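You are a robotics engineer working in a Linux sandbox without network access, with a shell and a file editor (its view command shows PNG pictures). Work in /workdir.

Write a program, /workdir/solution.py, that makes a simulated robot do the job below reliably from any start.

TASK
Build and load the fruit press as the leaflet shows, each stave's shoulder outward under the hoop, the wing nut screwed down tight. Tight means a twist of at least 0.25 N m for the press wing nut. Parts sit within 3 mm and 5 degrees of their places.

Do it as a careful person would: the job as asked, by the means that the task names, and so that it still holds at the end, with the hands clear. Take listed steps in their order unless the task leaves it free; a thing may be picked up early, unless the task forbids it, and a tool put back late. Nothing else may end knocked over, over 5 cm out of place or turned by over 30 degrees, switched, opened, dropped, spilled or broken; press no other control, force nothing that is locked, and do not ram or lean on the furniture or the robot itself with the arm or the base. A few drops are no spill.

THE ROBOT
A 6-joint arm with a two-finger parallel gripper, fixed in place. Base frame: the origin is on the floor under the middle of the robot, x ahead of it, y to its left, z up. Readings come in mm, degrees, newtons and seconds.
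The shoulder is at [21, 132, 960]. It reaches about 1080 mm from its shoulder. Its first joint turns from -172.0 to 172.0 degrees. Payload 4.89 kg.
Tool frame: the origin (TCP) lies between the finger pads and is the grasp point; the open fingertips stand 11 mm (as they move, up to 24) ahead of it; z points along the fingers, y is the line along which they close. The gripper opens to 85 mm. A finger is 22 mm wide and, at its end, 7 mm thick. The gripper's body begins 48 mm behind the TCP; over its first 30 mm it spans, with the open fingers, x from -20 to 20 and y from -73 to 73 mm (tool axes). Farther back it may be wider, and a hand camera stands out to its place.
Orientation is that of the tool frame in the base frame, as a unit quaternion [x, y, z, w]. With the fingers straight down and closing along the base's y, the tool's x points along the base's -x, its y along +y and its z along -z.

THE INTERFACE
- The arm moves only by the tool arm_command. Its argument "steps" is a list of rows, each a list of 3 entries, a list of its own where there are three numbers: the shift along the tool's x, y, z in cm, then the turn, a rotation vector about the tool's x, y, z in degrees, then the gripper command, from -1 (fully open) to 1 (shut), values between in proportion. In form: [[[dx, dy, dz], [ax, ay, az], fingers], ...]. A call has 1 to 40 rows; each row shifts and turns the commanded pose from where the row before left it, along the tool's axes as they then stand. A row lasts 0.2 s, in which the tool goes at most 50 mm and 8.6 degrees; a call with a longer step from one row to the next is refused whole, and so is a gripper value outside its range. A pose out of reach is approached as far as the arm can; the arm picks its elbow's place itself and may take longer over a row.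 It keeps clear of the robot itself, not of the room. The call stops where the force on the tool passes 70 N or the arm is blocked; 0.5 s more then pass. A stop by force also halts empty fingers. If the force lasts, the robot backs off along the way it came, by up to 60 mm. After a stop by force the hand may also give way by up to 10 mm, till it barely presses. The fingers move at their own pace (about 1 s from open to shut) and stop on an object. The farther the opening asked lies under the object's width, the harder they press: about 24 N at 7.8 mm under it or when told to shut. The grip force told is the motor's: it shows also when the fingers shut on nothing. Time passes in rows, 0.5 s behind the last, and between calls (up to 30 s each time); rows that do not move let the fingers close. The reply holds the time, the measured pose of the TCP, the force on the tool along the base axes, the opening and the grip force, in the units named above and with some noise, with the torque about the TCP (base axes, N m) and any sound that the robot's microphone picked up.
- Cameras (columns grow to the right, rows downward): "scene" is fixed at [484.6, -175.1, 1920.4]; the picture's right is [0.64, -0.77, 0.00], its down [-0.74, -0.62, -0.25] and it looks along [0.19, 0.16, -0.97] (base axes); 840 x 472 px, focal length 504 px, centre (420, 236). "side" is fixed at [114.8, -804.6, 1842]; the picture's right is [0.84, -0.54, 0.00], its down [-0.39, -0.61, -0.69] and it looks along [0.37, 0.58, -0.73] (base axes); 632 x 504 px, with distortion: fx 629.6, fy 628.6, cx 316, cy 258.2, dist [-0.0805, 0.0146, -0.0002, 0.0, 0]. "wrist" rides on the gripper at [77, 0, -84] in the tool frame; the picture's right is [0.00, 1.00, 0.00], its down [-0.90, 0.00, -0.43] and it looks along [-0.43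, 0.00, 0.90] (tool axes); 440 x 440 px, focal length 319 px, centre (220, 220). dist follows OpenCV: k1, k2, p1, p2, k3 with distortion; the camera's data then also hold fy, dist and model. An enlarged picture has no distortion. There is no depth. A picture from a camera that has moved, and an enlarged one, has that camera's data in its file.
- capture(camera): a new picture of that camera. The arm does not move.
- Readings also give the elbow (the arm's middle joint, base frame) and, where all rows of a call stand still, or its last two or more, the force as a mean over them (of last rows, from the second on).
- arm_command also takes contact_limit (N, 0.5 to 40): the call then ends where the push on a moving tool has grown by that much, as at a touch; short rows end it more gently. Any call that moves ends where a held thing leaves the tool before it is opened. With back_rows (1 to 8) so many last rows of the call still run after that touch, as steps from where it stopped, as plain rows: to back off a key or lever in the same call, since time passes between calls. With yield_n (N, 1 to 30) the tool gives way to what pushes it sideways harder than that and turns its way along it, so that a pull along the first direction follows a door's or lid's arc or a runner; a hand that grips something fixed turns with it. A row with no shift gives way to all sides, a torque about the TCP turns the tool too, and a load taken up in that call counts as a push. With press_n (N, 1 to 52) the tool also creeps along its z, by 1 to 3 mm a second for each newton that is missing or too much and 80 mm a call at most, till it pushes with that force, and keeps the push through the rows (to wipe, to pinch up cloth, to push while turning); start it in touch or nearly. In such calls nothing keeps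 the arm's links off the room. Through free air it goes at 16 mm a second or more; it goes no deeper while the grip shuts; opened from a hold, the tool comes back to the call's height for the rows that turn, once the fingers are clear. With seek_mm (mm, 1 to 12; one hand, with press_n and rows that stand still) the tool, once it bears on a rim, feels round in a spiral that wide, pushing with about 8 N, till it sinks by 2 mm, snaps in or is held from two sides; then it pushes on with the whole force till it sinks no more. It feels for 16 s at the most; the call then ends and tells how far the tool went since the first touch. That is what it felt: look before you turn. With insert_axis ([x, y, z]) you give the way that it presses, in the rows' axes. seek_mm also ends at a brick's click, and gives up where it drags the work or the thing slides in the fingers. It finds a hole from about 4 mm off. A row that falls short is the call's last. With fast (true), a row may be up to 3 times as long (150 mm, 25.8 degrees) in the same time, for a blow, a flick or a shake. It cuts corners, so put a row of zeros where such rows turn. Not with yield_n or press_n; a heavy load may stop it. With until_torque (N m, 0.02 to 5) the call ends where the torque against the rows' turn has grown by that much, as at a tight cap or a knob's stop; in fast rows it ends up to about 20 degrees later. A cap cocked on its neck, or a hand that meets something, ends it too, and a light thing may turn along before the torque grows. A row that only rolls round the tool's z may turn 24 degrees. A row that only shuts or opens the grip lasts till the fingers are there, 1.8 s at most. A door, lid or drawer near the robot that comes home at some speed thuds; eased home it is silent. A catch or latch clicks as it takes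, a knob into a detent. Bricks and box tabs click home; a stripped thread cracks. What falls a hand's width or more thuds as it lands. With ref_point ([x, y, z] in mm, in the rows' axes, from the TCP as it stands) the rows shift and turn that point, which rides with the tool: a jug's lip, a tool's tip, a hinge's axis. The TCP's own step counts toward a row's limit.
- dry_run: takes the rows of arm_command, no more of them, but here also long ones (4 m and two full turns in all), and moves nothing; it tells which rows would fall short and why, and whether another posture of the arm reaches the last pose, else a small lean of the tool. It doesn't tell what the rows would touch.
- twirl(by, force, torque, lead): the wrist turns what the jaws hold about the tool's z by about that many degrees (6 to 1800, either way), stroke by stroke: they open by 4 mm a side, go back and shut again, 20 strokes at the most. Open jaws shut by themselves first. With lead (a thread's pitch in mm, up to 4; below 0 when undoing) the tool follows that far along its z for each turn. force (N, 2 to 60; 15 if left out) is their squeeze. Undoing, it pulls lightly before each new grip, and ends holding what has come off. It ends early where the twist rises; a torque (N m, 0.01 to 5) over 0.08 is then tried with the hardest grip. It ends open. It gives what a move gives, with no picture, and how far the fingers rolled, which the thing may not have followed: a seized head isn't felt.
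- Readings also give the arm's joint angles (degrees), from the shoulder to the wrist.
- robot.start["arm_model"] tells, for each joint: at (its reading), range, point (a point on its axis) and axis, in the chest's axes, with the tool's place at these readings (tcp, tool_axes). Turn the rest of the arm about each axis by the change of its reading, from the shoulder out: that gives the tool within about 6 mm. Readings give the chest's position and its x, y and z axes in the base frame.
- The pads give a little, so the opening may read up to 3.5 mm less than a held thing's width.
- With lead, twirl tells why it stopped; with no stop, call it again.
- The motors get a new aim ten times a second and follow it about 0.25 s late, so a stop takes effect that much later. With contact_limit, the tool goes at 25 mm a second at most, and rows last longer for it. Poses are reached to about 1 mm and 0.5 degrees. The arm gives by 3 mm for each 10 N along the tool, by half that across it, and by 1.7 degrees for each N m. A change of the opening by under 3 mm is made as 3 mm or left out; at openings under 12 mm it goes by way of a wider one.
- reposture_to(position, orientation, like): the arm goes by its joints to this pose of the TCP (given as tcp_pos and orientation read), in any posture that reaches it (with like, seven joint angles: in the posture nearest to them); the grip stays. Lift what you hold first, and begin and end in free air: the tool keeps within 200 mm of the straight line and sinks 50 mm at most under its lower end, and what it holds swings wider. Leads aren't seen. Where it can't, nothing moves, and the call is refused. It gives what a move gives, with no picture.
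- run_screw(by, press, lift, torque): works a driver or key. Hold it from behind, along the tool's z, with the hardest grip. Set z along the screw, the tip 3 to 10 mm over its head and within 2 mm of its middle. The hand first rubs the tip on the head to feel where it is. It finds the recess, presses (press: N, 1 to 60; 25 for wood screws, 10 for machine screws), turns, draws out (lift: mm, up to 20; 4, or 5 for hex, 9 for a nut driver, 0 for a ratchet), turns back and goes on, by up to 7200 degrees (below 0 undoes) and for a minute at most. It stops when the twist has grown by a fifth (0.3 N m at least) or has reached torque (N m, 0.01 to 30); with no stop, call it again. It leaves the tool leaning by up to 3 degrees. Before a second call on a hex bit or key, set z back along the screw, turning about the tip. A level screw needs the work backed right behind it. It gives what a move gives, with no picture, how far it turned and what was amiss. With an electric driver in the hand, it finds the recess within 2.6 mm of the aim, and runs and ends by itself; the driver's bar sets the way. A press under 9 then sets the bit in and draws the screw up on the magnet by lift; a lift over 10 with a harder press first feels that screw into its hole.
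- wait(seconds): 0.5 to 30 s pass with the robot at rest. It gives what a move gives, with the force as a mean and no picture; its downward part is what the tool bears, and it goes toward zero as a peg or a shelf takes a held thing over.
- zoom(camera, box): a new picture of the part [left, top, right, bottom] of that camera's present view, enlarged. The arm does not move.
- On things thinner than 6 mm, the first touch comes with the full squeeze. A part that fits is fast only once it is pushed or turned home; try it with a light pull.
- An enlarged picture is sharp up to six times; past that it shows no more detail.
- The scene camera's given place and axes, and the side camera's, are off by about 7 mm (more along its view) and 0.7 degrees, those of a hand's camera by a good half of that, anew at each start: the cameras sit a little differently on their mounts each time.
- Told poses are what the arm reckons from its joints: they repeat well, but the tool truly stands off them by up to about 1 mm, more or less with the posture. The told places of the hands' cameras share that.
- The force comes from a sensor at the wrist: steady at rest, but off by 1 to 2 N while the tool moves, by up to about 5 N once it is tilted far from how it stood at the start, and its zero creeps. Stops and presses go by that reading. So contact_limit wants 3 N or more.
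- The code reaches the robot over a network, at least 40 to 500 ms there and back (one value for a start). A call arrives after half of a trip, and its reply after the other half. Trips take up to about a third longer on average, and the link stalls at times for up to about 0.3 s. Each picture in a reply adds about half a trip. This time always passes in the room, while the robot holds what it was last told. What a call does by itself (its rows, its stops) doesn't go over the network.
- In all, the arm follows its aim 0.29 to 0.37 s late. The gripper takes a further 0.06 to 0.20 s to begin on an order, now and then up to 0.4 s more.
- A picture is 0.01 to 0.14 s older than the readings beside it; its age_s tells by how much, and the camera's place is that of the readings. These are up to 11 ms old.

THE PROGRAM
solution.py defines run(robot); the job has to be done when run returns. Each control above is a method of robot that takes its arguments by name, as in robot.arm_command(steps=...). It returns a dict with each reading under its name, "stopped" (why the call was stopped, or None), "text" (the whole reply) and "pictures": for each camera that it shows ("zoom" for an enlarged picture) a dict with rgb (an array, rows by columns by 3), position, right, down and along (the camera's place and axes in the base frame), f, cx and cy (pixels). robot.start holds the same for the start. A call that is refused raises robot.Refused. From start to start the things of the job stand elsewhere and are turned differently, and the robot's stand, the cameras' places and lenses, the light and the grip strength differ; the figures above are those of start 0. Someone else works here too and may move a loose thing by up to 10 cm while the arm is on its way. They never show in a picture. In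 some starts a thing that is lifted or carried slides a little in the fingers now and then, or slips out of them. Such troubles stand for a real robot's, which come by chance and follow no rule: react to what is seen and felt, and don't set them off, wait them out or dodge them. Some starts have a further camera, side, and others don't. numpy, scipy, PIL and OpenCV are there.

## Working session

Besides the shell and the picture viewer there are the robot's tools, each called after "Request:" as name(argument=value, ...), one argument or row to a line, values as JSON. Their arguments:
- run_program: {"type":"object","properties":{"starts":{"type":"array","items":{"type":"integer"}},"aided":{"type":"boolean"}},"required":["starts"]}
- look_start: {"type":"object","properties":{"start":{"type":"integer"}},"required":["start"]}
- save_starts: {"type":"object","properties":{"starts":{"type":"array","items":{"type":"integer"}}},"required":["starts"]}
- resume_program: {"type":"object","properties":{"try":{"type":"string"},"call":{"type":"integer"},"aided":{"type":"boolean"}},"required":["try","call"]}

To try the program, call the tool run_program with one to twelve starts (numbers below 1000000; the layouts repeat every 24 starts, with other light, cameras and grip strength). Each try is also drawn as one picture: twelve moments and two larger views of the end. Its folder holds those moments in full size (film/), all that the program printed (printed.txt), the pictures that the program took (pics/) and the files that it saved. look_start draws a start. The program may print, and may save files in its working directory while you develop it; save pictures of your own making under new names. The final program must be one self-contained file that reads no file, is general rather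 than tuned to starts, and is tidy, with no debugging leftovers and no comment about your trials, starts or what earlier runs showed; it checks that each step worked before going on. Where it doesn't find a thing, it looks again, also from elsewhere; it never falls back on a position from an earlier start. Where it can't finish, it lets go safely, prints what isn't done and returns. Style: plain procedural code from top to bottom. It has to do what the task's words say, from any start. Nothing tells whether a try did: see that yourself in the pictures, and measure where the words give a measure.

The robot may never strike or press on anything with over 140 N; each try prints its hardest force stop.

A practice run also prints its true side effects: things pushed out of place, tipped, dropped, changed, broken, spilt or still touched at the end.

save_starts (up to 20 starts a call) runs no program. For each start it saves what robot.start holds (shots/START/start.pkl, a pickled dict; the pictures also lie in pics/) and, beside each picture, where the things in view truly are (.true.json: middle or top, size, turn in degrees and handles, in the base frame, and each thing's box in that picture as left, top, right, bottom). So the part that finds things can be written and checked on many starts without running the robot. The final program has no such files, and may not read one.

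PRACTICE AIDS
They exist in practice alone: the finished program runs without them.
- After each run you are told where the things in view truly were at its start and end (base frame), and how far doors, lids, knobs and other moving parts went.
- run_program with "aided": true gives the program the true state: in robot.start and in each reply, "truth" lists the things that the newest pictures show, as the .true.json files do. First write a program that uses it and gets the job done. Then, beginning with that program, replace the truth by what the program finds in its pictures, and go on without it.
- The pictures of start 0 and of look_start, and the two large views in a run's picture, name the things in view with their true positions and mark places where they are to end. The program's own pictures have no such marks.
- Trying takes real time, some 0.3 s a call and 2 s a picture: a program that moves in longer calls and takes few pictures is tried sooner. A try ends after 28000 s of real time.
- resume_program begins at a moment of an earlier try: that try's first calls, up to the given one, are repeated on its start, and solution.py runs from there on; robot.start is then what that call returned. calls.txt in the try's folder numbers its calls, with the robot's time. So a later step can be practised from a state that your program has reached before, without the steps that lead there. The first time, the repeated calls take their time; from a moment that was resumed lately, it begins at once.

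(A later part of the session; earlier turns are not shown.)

```bash
cd /workdir; cat src/g_plan.py
```

```text
# ---------------------------------------------------------------- planning grips

def grip_at(point, width, yaw=90, cost=0.0, lean=135, twist=0, roll=0):
    """A family of grips: the point between the pads, the width there and how far the hand may lean.

    yaw and roll set the line that the fingers close along; by twist the thing is left to turn into line.
    """
    return {"point": point, "width": width, "yaw": yaw, "cost": cost, "lean": lean, "twist": twist, "roll": roll}


GRIPS = {
    "pulp bundle": [grip_at((-0.3, side * 22, 56), 39.7, lean=30) for side in (-1, 1)]
    + [grip_at((-2.2, side * 30, 56), 37.2, cost=4, lean=15) for side in (-1, 1)]
    + [grip_at((0, 0, 48), 41)]
    + [grip_at((x, y, 30), 61, 0, cost=9, lean=180, roll=90)
       for x, y in ((8, 0), (-5, 0), (3, 24), (3, -24))],
    "board": [grip_at((-0.7, side * 22, 12), 43.2, lean=30) for side in (-1, 1)]
    + [grip_at((-2.1, side * 31, 12), 40.4, cost=4, lean=15) for side in (-1, 1)]
    + [grip_at((0, 0, 12), 44.4)]
    + [grip_at((x, y, 7), 14, 0, cost=9, lean=180, roll=90) for x, y in ((12, 0), (-12, 0), (-10, 25), (-10, -25))],
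    "stave": [grip_at((-1.8, 0, 92), 10, lean=15), grip_at((-1.8, 0, 94.5), 10, cost=0.5)]
    + [grip_at((-1.8, 0, 94.5), 10, cost=4 + abs(twist) / 6, lean=60, twist=twist)
       for twist in (-45, -30, -15, 15, 30, 45)]
    + [grip_at((-2, 0, 90), 29.6, 0, cost=3)]
    + [grip_at((0, 0, height), width, yaw, cost=4 + abs(height - 58) / 14)
       for yaw, width in ((90, 13.4), (0, 29.6)) for height in (8, 24, 40, 58, 72)],
    "hoop": [grip_at((side * 85, 0, 12), 16, 0, lean=45) for side in (-1, 1)],
    "block": [grip_at((offset, 0, 22), 22, 0, cost=abs(offset) / 15) for offset in (-28, -22, 0, 22, 28)]
    + [grip_at((0, 0, 22), 78, cost=6, lean=60)],
    "wing nut": [grip_at((0, 0, 22), 36, 0, lean=180)]
    + [grip_at((0, 0, 22), 36, yaw, cost=2, lean=30) for yaw in (-30, 30)]
    + [grip_at((side * 54, 0, 26), 18, yaw, cost=12, lean=60) for side in (-1, 1) for yaw in (-30, 0, 30)],
}


def obstacles(job, *ignored):
    return np.vstack([points_of(thing) for thing in job["things"] if not any(thing is other for other in ignored)])


def around(points, place, radius):
    return points[norm(points[:, :2] - place[:2]) < radius]


def clearance(job, tool, width, points, held=None):
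    """The least gap, up to 25 mm, that the hand, the wrist and a held thing leave to the points and the table."""
    boxes = hand_boxes(width)
    slack = np.repeat([0.0, 4.0], [8, len(boxes) - 8])
    lowest = tool[2, 3] + np.minimum(boxes[:, 0] * tool[2, :3], boxes[:, 1] * tool[2, :3]).sum(1)
    gaps = [25.0, (lowest[8:] - job["table"]).min() - 8]
    local = apply(inverse(tool), points)
    near = local[np.all((local > boxes[:, 0].min(0) - 25) & (local < boxes[:, 1].max(0) + 25), axis=1)]
    if len(near):
        gaps.append((norm(np.maximum(np.maximum(boxes[:, :1] - near, near - boxes[:, 1:]), 0)).min(1) - slack).min())
    joints = np.vstack([posture(job["arm"], tool)["joints"], apply(tool, (0, 0, -170))])
    high = points[points[:, 2] > joints[:, 2].min() - 95][::2]
    gaps.append(joints[:, 2].min() - job["table"] - 80)
    for a, b in zip(joints, joints[1:]) if len(high) else ():
        share = np.clip((high - a) @ (b - a) / norm(b - a) ** 2, 0, 1)
        gaps.append(norm(high - a - np.outer(share, b - a)).min() - 70)
    if held:
        kind = SHAPES[held["kind"]]
        near = apply(held["grip"], local)
        near = near[np.all(abs(near - kind["middle"]) < np.ptp(kind["corners"], axis=0) / 2 + 25, axis=1)]
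        if len(near):
            gaps.append(outside(kind["planes"], near).min())
    return min(gaps)


def lowest_finger(tool, width):
    return min(apply(tool, box_corners(box))[:, 2].min() for box in hand_boxes(width)[:8])


def way_out(tool):
    """The steepest way up that leads along the pads."""
    way = UP - tool[:3, 1] * tool[2, 1]
    return way / norm(way)


def way_back(tool):
    """The level shift that draws leaning fingers out from under a thing."""
    return -55 * direction(heading(tool[:3, 2]))


def column(job, tool, heights):
    return [drawn_in(job["arm"], shifted(tool, height * way_out(tool))) for height in heights]


def grips_for(job, thing):
    """The ways to take a thing as it lies, cheapest first; "grip" is the tool's pose in the thing's frame."""
    grips, frame = [], thing["pose"]
    for family, side in itertools.product(GRIPS[thing["kind"]], (0, 180)):
        width, twist, pads = family["width"], family["twist"], pose(family["point"], roll=family["roll"])
        for lean in range(-family["lean"], family["lean"] + 1, 15) if frame[2, 2] > 0.99 or not twist else ():
            tool = frame @ pads @ tool_pose(ORIGIN, family["yaw"] + side + twist, lean)
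            tool = tool @ pose((11 - fingertip(width)) * UP)
            if lean_of(tool) > MOST_LEAN or abs(tool[2, 1]) > 0.6:
                continue
            lift = max(0.0, job["table"] + 1.5 - lowest_finger(tool, width))
            tool = shifted(tool, lift * way_out(tool))
            own = apply(inverse(tool) @ frame, SHAPES[thing["kind"]]["surface"])
            if lift < 13 and not np.any((own[:, 2] < -28) & (abs(own[:, 0]) < 22)):
                grips.append({"kind": thing["kind"], "tool": tool, "cost": family["cost"] + lean_cost(tool),
                              "grip": inverse(frame @ pads @ pose(yaw=twist) @ inverse(pads)) @ tool,
                              "width": width, "span": width + 26 * abs(direction(twist)[1]),
                              "rough": family["cost"] > 6})
    return sorted(grips, key=lambda grip: grip["cost"])


def lean_of(tool):
    return np.degrees(np.arccos(np.clip(-tool[2, 2], -1, 1)))


def lean_cost(tool):
    return (lean_of(tool) / 15) ** 1.5 / 2


def room_to_take(job, grip, points):
    """The gap that the hand has in coming down for a grip, and the best opening for that."""
    tool = grip["tool"]
    if not reachable(job["arm"], shifted(tool, 30 * UP)):
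        return 0.0, 0.0
    room, opening = max((min(clearance(job, tool, opening, points), (opening - grip["span"]) / 2), opening)
                        for opening in np.minimum(grip["span"] + np.array([22, 14, 9, 6]), FULLY_OPEN))
    for frame in column(job, tool, (20, 45, 80)):
        if room > 0:
            room = min(room, clearance(job, frame, opening, points))
    return room, opening


def room_to_set(job, goal, grip, points):
    """The gap that the hand has when it lets a thing go at a goal, and leaves."""
    tool = goal["pose"] @ grip["grip"]
    if lean_of(tool) > (2.5 if goal["threaded"] else MOST_LEAN) or grip["rough"] and "place" in goal:
        return 0.0
    width, shifts = grip["width"], [ORIGIN, 20 * UP, 50 * UP]
    if goal["tilted"]:
        width, shifts = width + WIDE_RELEASE - RELEASE, shifts + [way_back(tool)]
    if lowest_finger(tool, width) < job["table"] + 1:
        return 0.0
    if not all(reachable(job["arm"], shifted(tool, shift)) for shift in (ORIGIN, shifts[-1], 110 * UP)):
        return 0.0
    return min(clearance(job, shifted(tool, shift), width + RELEASE, points) for shift in shifts)


def in_press(job, thing):
    return norm((middle_of(thing) - job["press"][:3, 3])[:2]) < 80


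def make_goal(frame, cost, **more):
    """A pose to set a thing in. It sinks in there by entry, and waits for that at door's way from it.

    facing is a further cost, by the way that the hand's camera faces.
    """
    return {"pose": frame, "cost": cost, "entry": 0.0, "door": ORIGIN, "facing": ORIGIN,
            "threaded": False, "tilted": False, **more}


def plan_move(job, thing, goals, *ignored, grips=None):
    """The cheapest grip that takes a thing and sets it at one of the goals, or None."""
    points, best = obstacles(job, thing, *ignored), None
    nearby = around(points, middle_of(thing), 400)
    scenes = [around(points, goal["pose"][:3, 3], 400) for goal in goals]
    least = min((goal["cost"] - norm(goal["facing"]) for goal in goals), default=0)
    for grip in (grips or grips_for(job, thing)) if goals else ():
        if best and grip["cost"] + least + 1.5 >= best["total"]:
            break
        room, opening = room_to_take(job, grip, nearby)
        for goal, scene in zip(goals, scenes) if room > (LEAST_GAP if in_press(job, thing) else ROOM_TO_TAKE) else ():
            tool = goal["pose"] @ grip["grip"]
            turn = abs(posture(job["arm"], tool)["roll"] - posture(job["arm"], grip["tool"])["roll"])
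            total = grip["cost"] + 12 / room + turn / 300
            total += goal["cost"] + lean_cost(tool) + tool[:3, 0] @ goal["facing"]
            if not best or total + 0.4 < best["total"]:
                gap = room_to_set(job, goal, grip, scene)
                if gap > LEAST_GAP and (not best or total + 4 / gap < best["total"]):
                    best = dict(grip, opening=opening, goal=goal, total=total + 4 / gap)
    return best


def free_spots(job, thing, attitude):
    """Goals on the bare table where a thing would rest in an attitude, clear of all else and within easy reach."""
    kind, spots = SHAPES[thing["kind"]], job["bare"][::7]
    reach = norm(spots - job["arm"]["axis"][:2])
    spots = spots[on_table(job, spots, 70) & (reach > 480) & (reach < 820)]
    resting = let_down(job, thing["kind"], attitude)
    resting[:2, 3] -= apply(resting, kind["middle"])[:2]
    others = obstacles(job, thing)[::9, :2]
    room = np.array([norm(others - spot).min() for spot in spots]) - norm(apply(resting, kind["corners"])[:, :2]).max()
    away = norm(spots - middle_of(thing)[:2])
    costs = away / 150 + 200 / np.clip(room, 1, 80) + 2 * ~on_table(job, spots, 130)
    costs += 9 * (away < 90) * (stands(thing) == stands({"pose": resting}))
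    goals = []
    while len(goals) < 32 and costs.min() < 20:
        spot, cost = spots[costs.argmin()], costs.min()
        goals += [make_goal(pose((*spot, 0), yaw) @ resting, cost) for yaw in range(0, 360, 45)]
        costs[norm(spots - spot) < 60] = 99
    return goals


def room_to_drag(job, tool, shift, points):
    frames = column(job, tool, (60, 30)) + [shifted(tool, share * shift) for share in (0, 0.3, 0.6, 1, 1.25)]
    return all(reachable(job["arm"], frame) and clearance(job, frame, 0, points) > 3 for frame in frames)


def plan_drag(job, thing):
    """Where to press the shut fingers on a fallen thing, and the shift that draws it into the open; or None."""
    points, own = around(obstacles(job, thing), middle_of(thing), 400), points_of(thing)
    if own[:, 2].min() > job["table"] + 10 or stands(thing) and np.ptp(own[:, 2]) > 50:
        return None
    solid, outlines, best, most = KDTree(points), KDTree(points[:, :2]), None, -np.inf
    least = min(3.0, solid.query(own)[0].min()) - 0.5
    shifts = [length * direction(angle) for length in (50, 90) for angle in range(0, 360, 10)]
    shifts = [shift for shift in shifts if on_table(job, middle_of(thing) + shift, 60)
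              and all(solid.query(own[::3] + share * shift)[0].min() > least for share in (0.1, 0.25, 0.5, 0.75, 1))]
    rooms = [np.mean(np.minimum(outlines.query((own[::9] + shift)[:, :2])[0], 80)) for shift in shifts]
    axis = thing["pose"][:3, np.ptp(SHAPES[thing["kind"]]["corners"], axis=0).argmax()]
    for offset, yaw, lean in itertools.product((0, -14, 14, -28, 28), range(0, 360, 30), (0, 20)):
        place = middle_of(thing) + offset * axis
        place[2] = around(own, place, 10)[:, 2].max(initial=job["table"])
        tool = tool_pose(place, yaw, lean) @ pose(-fingertip(0) * UP)
        for index in np.argsort(rooms)[::-1][:8]:
            merit = rooms[index] - abs(offset) / 2 - lean / 4
            if merit > most and room_to_drag(job, tool, shifts[index], points):
                best, most = (tool, shifts[index]), merit
    return best


def tipping_attitude(kind, grip):
    """How a hand at its full lean best holds a thing for it to tip upright when let go, and how sure that is.

    The thing's weight has to lie well inside its lowest corner, on the line from there to the lower finger.
    """
    best, most = None, -np.inf
    for twin, turn in itertools.product(kind["twins"], range(-50, 51, 10)):
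        along = (twin @ grip["grip"])[:3, 2]
        way = direction(heading(along) + turn)
        cosine = np.cos(np.radians(MOST_LEAN - 1)) / np.hypot(along @ way, along[2])
        tilt = np.arctan2(along @ way, -along[2]) - np.arccos(min(1.0, cosine))
        attitude = pose_from(Rotation.from_rotvec(tilt * np.cross(UP, way))) @ twin
        corners, tool = apply(attitude, kind["corners"]), attitude @ grip["grip"]
        foot = corners[corners[:, 2].argmin()]
        line = direction(heading(apply(tool, (0, -tool[2, 1] * grip["width"] / 2, 0)) - foot))
        weight = apply(attitude, kind["surface"].mean(0)) - foot
        merit = min(20.0, weight @ line) - 2 * abs(np.cross(line, weight)[2])
        if cosine < 1 and 0 < np.degrees(tilt) < 70 and merit > most:
            best, most = attitude, merit
    return most, best


def plan_righting(job, thing, *ignored):
    """A plan that turns a fallen thing as far as the hand can lean, so that it tips upright when let go; or None."""
    options = [(*tipping_attitude(SHAPES[thing["kind"]], grip), grip) for grip in grips_for(job, thing)]
    least = max([0] + [option[0] for option in options]) - 8
    points = around(obstacles(job, thing, *ignored), middle_of(thing), 400)
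    for merit, attitude, grip in sorted(options, key=lambda option: option[2]["cost"] - option[0]):
        if merit > least and room_to_take(job, grip, points)[0] > LEAST_GAP:
            goals = [dict(goal, tilted=True) for goal in free_spots(job, thing, attitude)]
            if plan := plan_move(job, thing, goals, *ignored, grips=[grip]):
                return plan
    return None


# ---------------------------------------------------------------- planning paths

def travel(job, goal):
    """Moves the hand to a pose in free air, over all that stands between."""
    points, held = obstacles(job), job["held"]
    width = job["width"] if held else max(job["width"], job["opening"])
    lowest = max(job["aim"][2, 3], goal[2, 3])
    if norm(goal[:2, 3] - job["aim"][:2, 3]) > 60:
        lowest = max(lowest, job["table"] + 145)
    for height in lowest + np.arange(0, 300, 20):
        out, back = ([drawn_in(job["arm"], shifted(end, lift * UP)) for lift in np.linspace(0, height - end[2, 3], 4)]
                     for end in (job["aim"], goal))
        across = swing_path(job["arm"], out[-1], back[-1])
        if all(clearance(job, frame, width, points, held) > 16 for frame in across[:-1]):
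            break
    out, back = (way[1:] + way[-1:] if way[-1][2, 3] - way[0][2, 3] > 3 else [] for way in (out, back))
    return move(job, out + across + back[::-1] + [goal])


def look_from(job, target, side, distance, slant=CAMERA_TILT):
    """Takes the camera to where it sees a target from that side of the line from the robot."""
    radial = heading(target - job["arm"]["axis"])
    eye = target + distance * (np.cos(np.radians(slant)) * UP - np.sin(np.radians(slant)) * direction(radial + side))
    while True:
        sight = target - eye
        tool = tool_pose(ORIGIN, heading(sight), np.degrees(np.arctan2(norm(sight[:2]), -sight[2])) - CAMERA_TILT)
        tool[:3, 3] = eye - apply(tool, CAMERA_PLACE)
        pull = drawn_in(job["arm"], tool, 8)[:3, 3] - tool[:3, 3]
        if norm(pull):
            eye = eye + 10 * pull / norm(pull)
        elif job["things"] and clearance(job, tool, FULLY_OPEN, obstacles(job)) < 20:
            eye = eye + 10 * UP
        else:
            break
    job["opening"] = job["opening"] if job["held"] else FULLY_OPEN
    return travel(job, tool)


def open_way(job, start, goal):
    """Points along a way for the held thing that keeps off other things and the table's edges."""
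    cell, low, held = 10.0, job["bare"].min(0) - 60, job["held"]
    places = low + cell * np.stack(np.indices(((job["bare"].max(0) + 60 - low) // cell).astype(int)), axis=-1)
    heights, points = np.zeros(places.shape[:2]), obstacles(job)

    def index(place):
        return tuple(np.clip(np.round((place[..., :2] - low) / cell).astype(int), 0, np.array(heights.shape) - 1).T)

    def widened(radius):
        span = np.arange(-(radius // cell), radius // cell + 1) * cell
        return ndimage.maximum_filter(heights, footprint=np.hypot(*np.meshgrid(span, span)) <= radius)

    np.maximum.at(heights, index(points), points[:, 2] - job["table"])
    half_size = norm(SHAPES[held["kind"]]["corners"][:, :2]).max()
    lift = np.maximum(widened(half_size + 22), widened(75) - held["grip"][2, 3] - 25)
    edge = (places @ job["edges"][:, :2].T + job["edges"][:, 2]).max(-1)
    costs = 1 + ndimage.gaussian_filter(lift, 1) / 20 + widened(70) / 150 + np.maximum(0, edge / 60 + 2) ** 2
    costs += np.maximum(0, abs(norm(places - job["arm"]["axis"][:2]) - 660) - 220) / 10
    steps = np.array([(i, j) for i in (-1, 0, 1) for j in (-1, 0, 1) if i or j])
    total = np.full(costs.shape, np.inf)
    for _ in range(sum(costs.shape)):
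        total[index(goal)] = 0
        options = np.array([np.roll(total, -step, (0, 1)) + np.hypot(*step) * costs for step in steps])
        total = options.min(0)
    way = [index(start)]
    while way[-1] != index(goal):
        way.append(tuple((way[-1] + steps[options[:, *way[-1]].argmin()]) % costs.shape))
    way = ndimage.gaussian_filter1d(places[tuple(np.transpose(way))], 1.5, axis=0, mode="nearest")
    return np.vstack([start[:2], way[2:-2], goal[:2]])


def poses_along(kind, way, start, goal, turn, delay):
    """A thing's poses along a way, at the height of the start; it turns by an angle on the middle stretch."""
    marks = np.r_[0, np.cumsum(norm(np.diff(way, axis=0)))]
    first, last = max(min(40, marks[-1] / 3), delay * marks[-1]), marks[-1] - min(45, marks[-1] / 3)
    unturned = pose(yaw=-turn) @ goal
    count = int(max((last - first) / 20, np.hypot(turn, norm(turn_between(start, unturned))) / 7)) + 2
    stations = np.r_[np.linspace(0, first, int(first / 15) + 2)[:-1], np.linspace(first, last, count),
                     np.linspace(last, marks[-1], 6)[1:]]
    frames = []
    for mark in stations:
        share = np.clip((mark - first) / max(last - first, 1e-6), 0, 1)
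        frame = pose(yaw=share * turn) @ blend(start, unturned, share)
        middle = [np.interp(mark, marks, way[:, 0]), np.interp(mark, marks, way[:, 1]), apply(start, kind["middle"])[2]]
        frames.append(shifted(frame, middle - apply(frame, kind["middle"])))
    return frames, np.clip(np.minimum(stations, marks[-1] - stations) / 3, 2, 15)


def lowest_safe(job, tool, margin, points):
    """How high the tool has to be for the hand and the held thing to keep a margin from the points."""
    held = job["held"]
    corners = apply(tool @ inverse(held["grip"]), SHAPES[held["kind"]]["corners"])
    hanging = tool[2, 3] - min(corners[:, 2].min(), lowest_finger(tool, job["width"]))
    points = around(points, tool[:3, 3], 330)
    height = around(points, tool[:3, 3], 200)[:, 2].max(initial=job["table"]) + hanging + 25
    while height > job["table"] + hanging:
        gap = clearance(job, shifted(tool, (height - tool[2, 3]) * UP), job["width"], points, held) - margin
        if gap < 0:
            return height + 3
        height -= max(3, gap)
    return job["table"] + hanging


def carry(job, goal):
    """Carries the held thing to a pose, low and round what stands about."""
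    held, kind, points = job["held"], SHAPES[job["held"]["kind"]], obstacles(job)
    start, end = job["aim"] @ inverse(held["grip"]), apply(goal, kind["middle"])
    way = open_way(job, apply(start, kind["middle"]), end)
    change = Rotation.from_matrix(goal[:3, :3] @ start[:3, :3].T).as_quat()
    turn = wrapped(2 * heading(change[[3, 2]]))
    for angle, delay in itertools.product((turn, turn - np.copysign(360, turn)), (0, 0.3, 0.55)):
        frames, margins = poses_along(kind, way, start, goal, angle, delay)
        tools = [frame @ held["grip"] for frame in frames]
        if all(reachable(job["arm"], tool, 1) and tool[2, 2] < -0.4 for tool in tools):
            break
    else:
        return move(job, column(job, job["aim"], (5, 20, 50)), step=25) and travel(job, goal @ held["grip"])
    heights = np.array([lowest_safe(job, tool, margin, points) for tool, margin in zip(tools, margins)]) + 7
    heights[:3] = np.maximum(heights[:3], job["aim"][2, 3] + 6)
    heights[-6:] = np.maximum(heights[-6:], (goal @ held["grip"])[2, 3])
    heights = ndimage.grey_closing(ndimage.maximum_filter1d(heights, 3), 5)
    path = [drawn_in(job["arm"], shifted(tool, (height - tool[2, 3]) * UP), 1) for tool, height in zip(tools, heights)]
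    return (move(job, column(job, job["aim"], [4]) + path[:-4], step=21)
            and move(job, path[-4:] + [goal @ held["grip"]], step=10, contact_limit=TOUCH))
```

```bash
cd /workdir; cat src/i_steps.py
```

```text
# ---------------------------------------------------------------- taking and setting down

def holding(job):
    """Whether the fingers still hold the thing as they took it."""
    if job["held"] and abs(job["width"] - job["held"]["width"]) > max(4.0, job["held"]["width"] / 4):
        job["held"] = None
    return job["held"] is not None


def held_pose(job):
    return job["tool"] @ inverse(job["held"]["grip"])


def measure_held(job, pushed=False):
    """Looks by its ends how far the held thing has sunk or drooped in the fingers, or was turned by a push."""
    start = {"kind": job["held"]["kind"], "pose": held_pose(job)}
    view = take_view(job, middle_of(start), SHAPES[start["kind"]]["radius"] + 15)
    points, normals, image = silhouette_edges(start, view)
    ends = (abs(normals[:, 1]) > 0.4) & in_sight(view, points)
    points, normals = apply(inverse(start["pose"]), points[ends]), normals[ends]
    pads, up = job["tool"] @ pose((0, 0, fingertip(job["width"]) - 8)), way_out(job["tool"])
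    pads[:3, 0], pads[:3, 2] = np.cross(up, pads[:3, 1]), -up
    lever, scale = apply(inverse(pads), middle_of(start))[0], scale_at(view, middle_of(start))
    sag, droop = (0.3, 3.0) if pushed else (3.0, -np.copysign(3.0, lever) if abs(lever) > 8 else 0.02)
    slack = 3.0 if start["kind"] != "stave" else 0.8 if pushed else 1.8

    def edges(thing, _):
        return apply(thing["pose"], points), normals, image

    def match(thing):
        falls = find_edges(view, *edges(thing, view), slack * scale, max(2.0, 0.6 * scale))[1]
        return np.mean(np.minimum(falls / 0.15, 1))

    best, most = start, max(0.4, match(start) + 0.2) if len(points) > 3 else 1.0
    for down, about in ((0, 0), (2, 0), (4, 0), (0, 2), (2, 2), (0, -2 if pushed else 4)) if most < 1 else ():
        thing = dict(start, pose=pads @ pose((0, 0, down * sag), pitch=about * droop) @ inverse(pads) @ start["pose"])
        fit(thing, [view], (0.02, 0.02, sag, 0.02, abs(droop), 0.02), (4, 2.5, 1.5, 1), edges, about=pads)
        if match(thing) > most:
            best, most = thing, match(thing) + 0.05
    job["held"]["grip"] = inverse(best["pose"]) @ job["tool"]


def trimmed(job, goal, point):
    """The goal, shifted by as much as a point that rides with the tool lags behind its aim."""
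    return shifted(goal, (apply(job["aim"], point) - apply(job["tool"], point)).clip(-2, 2))


def take(job, thing, plan):
    """Grips a thing after a last look from above it. False where it wasn't there."""
    tool = plan["tool"]
    job["opening"] = plan["opening"]
    if not travel(job, column(job, tool, [80])[0]):
        return False
    view = take_view(job)
    cover([other for other in job["things"] if other is not thing], [view])
    found = best_fit(thing["kind"], [thing["pose"]], [view], (2, 2, 0.1, 0.1, 0.1, 3), (3, 2, 1))
    if found["sights"] > 0.25 and found["score"] < 0.5 * thing["score"]:
        return False
    move(job, column(job, tool, (55, 35)), step=20)
    if move(job, [trimmed(job, tool, ORIGIN)], step=5, contact_limit=5):
        set_grip(job, 0)
        if abs(job["width"] - plan["width"]) < 4:
            miss = np.r_[(inverse(tool) @ job["tool"])[:3, 3], turn_between(tool, job["tool"])] * (1, 0, 1, 0, 1, 0)
            job["held"] = dict(plan, grip=nudged(plan["grip"], miss), moves=thing.get("moves", 0) + 1)
            forget(job, thing)
            return True
        set_grip(job, plan["opening"])
    move(job, column(job, job["aim"], (20, 50, 80)), step=20)
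    return False


def let_go(job):
    """Opens the fingers a little and draws the hand up; gives the thing as it was left."""
    thing = {"kind": job["held"]["kind"], "pose": held_pose(job), "moves": job["held"]["moves"], "score": 0.5}
    set_grip(job, min(FULLY_OPEN, job["width"] + RELEASE))
    job["held"] = None
    job["things"].append(thing)
    move(job, column(job, job["aim"], (8, 20, 40, 70, 100)), step=20)
    return thing


def let_tip(job):
    """Lets a tilted thing down on the lower finger, draws that out from under it, and looks how it stands."""
    place = apply(held_pose(job), SHAPES[job["held"]["kind"]]["middle"])
    move(job, [shifted(job["aim"], 2 * UP)])
    set_grip(job, min(FULLY_OPEN, job["width"] + WIDE_RELEASE))
    job["held"] = None
    sink = np.clip(lowest_finger(job["tool"], job["width"]) - job["table"] - 2, 0, 10) * UP
    move(job, [shifted(job["aim"], -sink), shifted(job["aim"], way_back(job["aim"]) - sink)],
         step=4, contact_limit=TOUCH)
    move(job, [shifted(job["aim"], 100 * UP)], step=20)
    inspect(job, place, (-80, 0, 80), 300)


def lower(job, goal, entry):
    """Lowers the held thing till it bears. True where that is on the goal, and not on the rim of its entry."""
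    tool = goal @ job["held"]["grip"]
    foot = inverse(job["held"]["grip"])[:3, 3]
    over = max(entry + 4, held_pose(job)[2, 3] - goal[2, 3] - 3)
    if move(job, [trimmed(job, shifted(tool, over * UP), foot)], step=5, contact_limit=TOUCH):
        tool = trimmed(job, tool, foot)
        move(job, [shifted(tool, (entry + 3) * UP), shifted(tool, -15 * UP)], step=2, contact_limit=TOUCH)
    return holding(job) and held_pose(job)[2, 3] - goal[2, 3] < (9.0 if entry != THREAD_LEAD_IN else 3.5)


def waiting_pose(job, goal):
    """Where the held thing is measured before it goes in: over its goal, or a stave out where its foot shows."""
    frame = shifted(goal["pose"], (goal["entry"] + 12) * UP + goal["door"])
    tool = frame @ job["held"]["grip"]
    rise = lowest_safe(job, tool, 4, obstacles(job)) - tool[2, 3] if norm(goal["door"]) else 0
    return shifted(frame, max(0, rise) * UP)


def set_down(job, goal):
    """Carries the held thing to a goal and feels for its seat there. False where it finds none or is lost."""
    frame = goal["pose"]
    if norm(held_pose(job)[:3, 3] - frame[:3, 3]) < 6 and norm(turn_between(held_pose(job), frame)) < 8:
        move(job, [shifted(job["aim"], 4 * UP)])
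        return holding(job) and lower(job, frame, 0.0)
    for _ in range(3):
        if carry(job, waiting_pose(job, goal)):
            break
        if holding(job):
            move(job, column(job, job["aim"], [15]), step=10)
        if not holding(job):
            return False
        measure_held(job, True)
    else:
        return False
    for tried, (ahead, aside) in enumerate(FEELERS):
        if not holding(job):
            break
        measure_held(job, tried > 0)
        along = np.cross((frame @ job["held"]["grip"])[:3, 1], UP)
        if lower(job, shifted(frame, ahead * along + aside * np.cross(UP, along)), goal["entry"]):
            return True
        if holding(job):
            back = waiting_pose(job, goal) @ job["held"]["grip"]
            raised = shifted(job["aim"], max(5, back[2, 3] - job["aim"][2, 3]) * UP)
            move(job, [raised, shifted(back, (raised[2, 3] - back[2, 3]) * UP)], step=10)
    return False


def lower_blind(job):
    """Lowers the hand straight down till what it holds bears on something."""
    move(job, [shifted(job["aim"], (job["table"] + 10 - job["aim"][2, 3]) * UP)], step=5, contact_limit=4)


def put_aside(job):
    """Stands the held thing on a free spot of the table, or failing that lets it go where it bears."""
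    thing = {"kind": job["held"]["kind"], "pose": held_pose(job)}
    points = obstacles(job)
    spot = next((spot for attitude in (pose(), laid_flat(job, thing["kind"], thing["pose"]))
                 for spot in free_spots(job, thing, attitude) if room_to_set(job, spot, job["held"], points) > 8), None)
    if not (spot and set_down(job, spot)) and holding(job):
        lower_blind(job)
    return let_go(job) if holding(job) else None


def drag(job, thing, tool, shift):
    """Presses the shut fingers on a fallen thing, draws it over the table and looks for it anew."""
    job["opening"] = 0
    travel(job, column(job, tool, [60])[0])
    move(job, column(job, tool, [20]), step=20)
    if not move(job, [shifted(tool, -12 * UP)], step=3, contact_limit=TOUCH):
        move(job, [job["aim"]] * 4 + [shifted(job["aim"], shift)], step=3, press_n=6)
        job["aim"] = job["tool"]
        move(job, [shifted(job["aim"], 8 * UP + 12 * shift / norm(shift))], step=5)
    move(job, column(job, job["aim"], (20, 50, 80)), step=20)
    thing["pose"] = shifted(thing["pose"], shift)
    inspect(job, middle_of(thing), (-80, 0, 80), 300)


def look_for_fallen(job, name):
    """Looks for a part that has slipped out of the hand, and whether it has upset the press."""
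    below = np.r_[job["tool"][:2, 3], job["table"] + 45]
    if job["width"] > 3:
        lower_blind(job)
        set_grip(job, min(FULLY_OPEN, job["width"] + RELEASE))
    move(job, column(job, job["aim"], (20, 60, 100)), step=20)
    if norm(below - job["press"][:3, 3]) < 150:
        check_press(job)
    inspect(job, below, (-80, 0, 80), 330)
    if short_of(job, [name]):
        survey(job)


def carry_out(job, thing, plan):
    """Takes a thing to the plan's goal and checks it there."""
    if not take(job, thing, plan):
        return
    goal = plan["goal"]
    if not set_down(job, goal) or goal["threaded"] and not start_nut(job):
        if not (holding(job) and put_aside(job)):
            look_for_fallen(job, thing["kind"])
    elif goal["threaded"]:
        job["tight"] = screw_down(job)
        job["things"].append(dict(thing, place=goal["place"], pose=goal["pose"]))
    elif goal["tilted"]:
        let_tip(job)
    else:
        thing = let_go(job)
        if "place" in goal:
            thing.update(place=goal["place"], goal=goal["pose"], pose=goal["pose"])
            check_place(job, thing)


# ---------------------------------------------------------------- checking the press

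def press_views(job, height, sides):
    target, views = apply(job["press"], height * UP), []
    for side in sides:
        look_from(job, target, side, 270)
        views.append(take_view(job, target, 110))
    return views


def near_enough(thing, limit=2.8, angle=4.5):
    """Whether a part lies on its goal, to within a distance and an angle."""
    error = middle_of(thing) - apply(thing["goal"], SHAPES[thing["kind"]]["middle"])
    return norm(error[:2]) < limit and error[2] < 4 and norm(turn_between(thing["goal"], thing["pose"])) < angle


def in_place(job, thing, views):
    """Checks that the views show a part at its goal; if they don't, it counts as loose again."""
    name, goal = thing["kind"], thing["goal"]
    cover([other for other in job["things"] if other is not thing], views)
    found = best_fit(name, [goal], views, SEATED if name == "stave" else STACKED, (4, 3, 2, 1.5, 1))
    if found["score"] < 0.75 and name not in ("stave", "hoop"):
        guesses = [goal @ pose((x, y, 0), yaw) for x in (-5, 5) for y in (-5, 5) for yaw in (-12, 0, 12)]
        found = max(found, best_fit(name, guesses, views, STACKED, (7, 5, 3, 2, 1.5, 1)), key=score_of)
    limit = 2.6 if name in ("stave", "hoop") or thing["moves"] > 3 else 1.8
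    there = found["score"] > (0.2 if name == "hoop" else 0.5) and near_enough(dict(found, goal=goal), limit, 3.5)
    if found["sights"] > 0.5 and not there:
        thing.update(found, left=thing.pop("place"))


def check_place(job, thing):
    """Looks at a part that has just been set in the press; at the staves, once they all stand."""
    if thing["kind"] != "stave":
        in_place(job, thing, press_views(job, middle_of(thing)[2] - job["press"][2, 3], (-50, 50)))
    elif thing["place"][0] not in steps_to_do(job):
        check_press(job)


def check_press(job):
    """Looks from all round at the parts that went into the press last."""
    begun = [step for step in STEPS if filled(job, step)]
    if begun:
        views = press_views(job, 70, (-140, -45, 45, 140))
        for thing in [thing for thing in job["things"] if "place" in thing and thing["place"][0] == begun[-1]]:
            in_place(job, thing, views)


# ---------------------------------------------------------------- the wing nut

def round_spindle(job, tool, angle):
    """Poses that take the tool round the spindle by an angle, clockwise as seen from above."""
    parts = np.linspace(0, angle, int(abs(angle) / 4.7) + 2)[1:]
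    return [job["press"] @ pose(yaw=-part) @ inverse(job["press"]) @ tool for part in parts]


def stroke(job):
    """Presses on the nut and turns it as far as the wrist goes. False where the twist rises first."""
    angle = STROKE_END - posture(job["arm"], job["tool"])["roll"]
    return move(job, round_spindle(job, job["aim"], angle), press_n=6, until_torque=0.15)


def start_nut(job):
    """Turns the held nut on to the thread, and tries with a light pull whether it has caught."""
    for _ in range(3):
        if stroke(job):
            if not move(job, [shifted(job["aim"], 9 * UP)], step=1, contact_limit=11):
                return holding(job)
        elif holding(job):
            move(job, round_spindle(job, job["aim"], STROKE_START - posture(job["arm"], job["tool"])["roll"]))
        if not (holding(job) and move(job, [shifted(job["aim"], 25 * UP)], step=5, contact_limit=11)
                and set_down(job, job["held"]["goal"])):
            break
    return False


def grip_anew(job):
    """Lets go of the nut, turns back over its wings by half a turn and grips it again."""
    tool = tool_pose((*job["press"][:2, 3], job["tool"][2, 3]), heading(job["tool"][:3, 0]))
    set_grip(job, job["held"]["width"] + 10)
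    job["aim"] = job["tool"]
    raised = shifted(job["aim"], 28 * UP)
    back = round_spindle(job, raised, -180)[::3][:-1]
    move(job, [raised, raised] + back + [shifted(tool, 28 * UP)], step=15, turn=20)
    move(job, [trimmed(job, tool, ORIGIN)], step=5, contact_limit=TOUCH)
    set_grip(job, 0)


def tighten(job):
    """Turns on degree by degree till the nut bears the twist wanted."""
    for _ in range(20):
        move(job, round_spindle(job, job["aim"], 1.0))
        if job["twist"] > TIGHT:
            return True
    return False


def screw_down(job):
    """Screws the started nut down on the blocks, tightens it and lets go. False where it isn't tight."""
    top, tight = job["tool"][2, 3], False
    for _ in range(24):
        if posture(job["arm"], job["tool"])["roll"] > STROKE_END - 90:
            grip_anew(job)
        tight = holding(job) and not stroke(job) and tighten(job)
        if tight or not holding(job):
            break
    down = top - job["tool"][2, 3]
    set_grip(job, job["width"] + 14)
    job["held"], job["aim"] = None, job["tool"]
    move(job, column(job, job["aim"], (10, 30, 60)), step=20)
    return tight and down > 6


# ---------------------------------------------------------------- the leaflet's steps

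def filled(job, step):
    """The numbers of a step's places that hold their part."""
    return [thing["place"][1] for thing in job["things"] if "place" in thing and thing["place"][0] == step]


def steps_to_do(job):
    return [step for step, (_, _, places) in STEPS.items() if len(filled(job, step)) < len(places)]


def open_goals(job, step):
    """The goals for the places of a step that are still empty."""
    name, entry, places = STEPS[step]
    done, goals = filled(job, step), []
    for index, place in enumerate(places):
        if index in done:
            continue
        frame, turns = job["press"] @ pose(*place), [0]
        goal = make_goal(frame, 0.5, entry=entry, place=(step, index))
        if name == "stave":
            before, after = ((index + side) % len(places) in done for side in (-1, 1))
            goal.update(cost=1.5 - 0.7 * (before or after), facing=0.4 * (before - after) * frame[:3, 1],
                        door=30 * frame[:3, 0])
        elif name == "wing nut":
            tool = frame @ tool_pose(ORIGIN)
            turn = posture(job["arm"], tool)["roll"] - STROKE_START
            turns = [turn, turn + 180]
            goal.update(cost=5, facing=-5 * (pose(yaw=turn) @ tool)[:3, 0], threaded=True)
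        elif name in ("hoop", "block"):
            turns = [0, 180]
        goals += [dict(goal, pose=frame @ pose(yaw=turn)) for turn in turns]
    return goals


def plan_aside(job, thing, *ignored):
    """A plan that stands a thing on a free spot, or else lays it there as it lies now."""
    plan = plan_move(job, thing, free_spots(job, thing, pose()), *ignored)
    if plan or stands(thing):
        return plan
    spots = free_spots(job, thing, laid_flat(job, thing["kind"], thing["pose"]))
    for spot in spots:
        spot["cost"] += 4 * spot["pose"][:3, 2] @ direction(heading(spot["pose"][:3, 3])) + 4
    return plan_righting(job, thing, *ignored) or plan_move(job, thing, spots, *ignored)


def in_the_way(job, plan, others):
    """Those of the others that leave the hand no room to carry out a plan."""
    return [other for other in others if room_to_take(job, plan, points_of(other))[0] <= ROOM_TO_TAKE
            or room_to_set(job, plan["goal"], plan, points_of(other)) <= LEAST_GAP]


def make_way(job, thing, goals, depth=0):
    """A thing to set aside, with its plan: the one that can't be put in as it stands, or one in its way."""
    others = [other for other in job["things"] if is_loose(other) and other is not thing]
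    wish = plan_move(job, thing, goals, *others)
    crowded = wish and any(room_to_set(job, wish["goal"], wish, points_of(other)) <= LEAST_GAP for other in others)
    if not (crowded or wish and thing.get("moves", 0) > 1) and (plan := plan_aside(job, thing)):
        return thing, plan
    wish = wish or plan_aside(job, thing, *others)
    for other in in_the_way(job, wish, others) if wish and depth < 2 else ():
        if study(job, other) and (found := make_way(job, other, [], depth + 1))[1]:
            return found
    return thing, None


def free_up(job, thing, goals):
    """Rights a thing that can't be put in as it lies, moves it into the open, or clears the way to it."""
    moved, plan = make_way(job, thing, goals)
    if plan:
        carry_out(job, moved, plan)
    elif is_known(job, thing) and (plan := plan_drag(job, thing)):
        drag(job, thing, *plan)


def clear_round_press(job):
    """Sets aside those parts that the hand could not take once the basket stands."""
    basket = np.vstack([apply(job["press"] @ pose(*place), SHAPES[name]["surface"])
                        for name, _, places in list(STEPS.values())[:4] for place in places])

    def hemmed_in(thing):
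        return (thing["kind"] in ("block", "wing nut") and norm(middle_of(thing) - job["press"][:3, 3]) < 200
                and all(room_to_take(job, grip, basket)[0] <= 5 for grip in grips_for(job, thing) if grip["cost"] < 3))

    for _ in range(6):
        thing = next(filter(hemmed_in, job["things"]), None)
        if thing and study(job, thing):
            free_up(job, thing, [])


def next_part(job, name):
    """The loose part of a kind to take next: the uppermost in the press, else the nearest that gave no trouble."""
    def order(thing):
        if in_press(job, thing):
            return 0, -middle_of(thing)[2]
        return 1 + thing.get("tries", 0), norm(middle_of(thing) - job["press"][:3, 3])

    return min((thing for thing in job["things"] if thing["kind"] == name and is_loose(thing)), key=order, default=None)


def work_on(job, step, thing):
    """Makes one try at putting a part in a place of a step."""
    thing["tries"] = thing.get("tries", 0) + 1
    goals = open_goals(job, step) if thing["pose"][2, 2] > 0.95 else []
    for goal in goals:
        goal["cost"] += norm(goal["pose"][:3, 3] - thing["pose"][:3, 3]) / (5 if in_press(job, thing) else 200)
    goals.sort(key=lambda goal: goal["cost"])
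    if plan := plan_move(job, thing, goals):
        carry_out(job, thing, plan)
    elif "left" in thing and near_enough(thing):
        thing["place"] = thing["left"]
    elif thing["tries"] > 1 or next_part(job, thing["kind"]) is thing:
        free_up(job, thing, goals)
    if thing["tries"] > 3 and is_loose(thing):
        forget(job, thing)


def build(job):
    """Keeps working on the first step that has an empty place, till none is left or one won't come right."""
    tries, surveys = Counter(), Counter()
    while steps := steps_to_do(job):
        step, (name, _, places) = steps[0], STEPS[steps[0]]
        if tries[step] > 20 + 5 * len(places) or surveys[step] > 5:
            return
        if name == "stave" and not tries[step]:
            clear_round_press(job)
        tries[step] += 1
        thing = next_part(job, name)
        if not thing:
            surveys[step] += 1
            survey(job, (0, 40, -40)[surveys[step] % 3])
        elif study(job, thing):
            work_on(job, step, thing)


def run(robot):
    job = {"robot": robot, "arm": measure_arm(robot.start), "frame": np.eye(4), "opening": FULLY_OPEN,
           "cast": np.zeros(2), "things": [], "held": None, "tight": False, "chance": np.random.default_rng(0)}
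    take_reading(job, robot.start)
    job["aim"] = job["tool"]
    try:
        if find_press(job):
            survey(job)
            if short_of(job, GRIPS):
                survey(job, 40)
            build(job)
    except robot.Refused as refusal:
        print("The robot refused a call:", refusal)
        job["aim"] = job["tool"]
    if job["held"]:
        lower_blind(job)
        let_go(job)
    move(job, column(job, job["aim"], [80]))
    undone = steps_to_do(job) + ([] if job["tight"] else ["tightening the nut"])
    print("Not done: " + ", ".join(undone) + "." if undone else "The press is built and loaded, and its nut is tight.")
```

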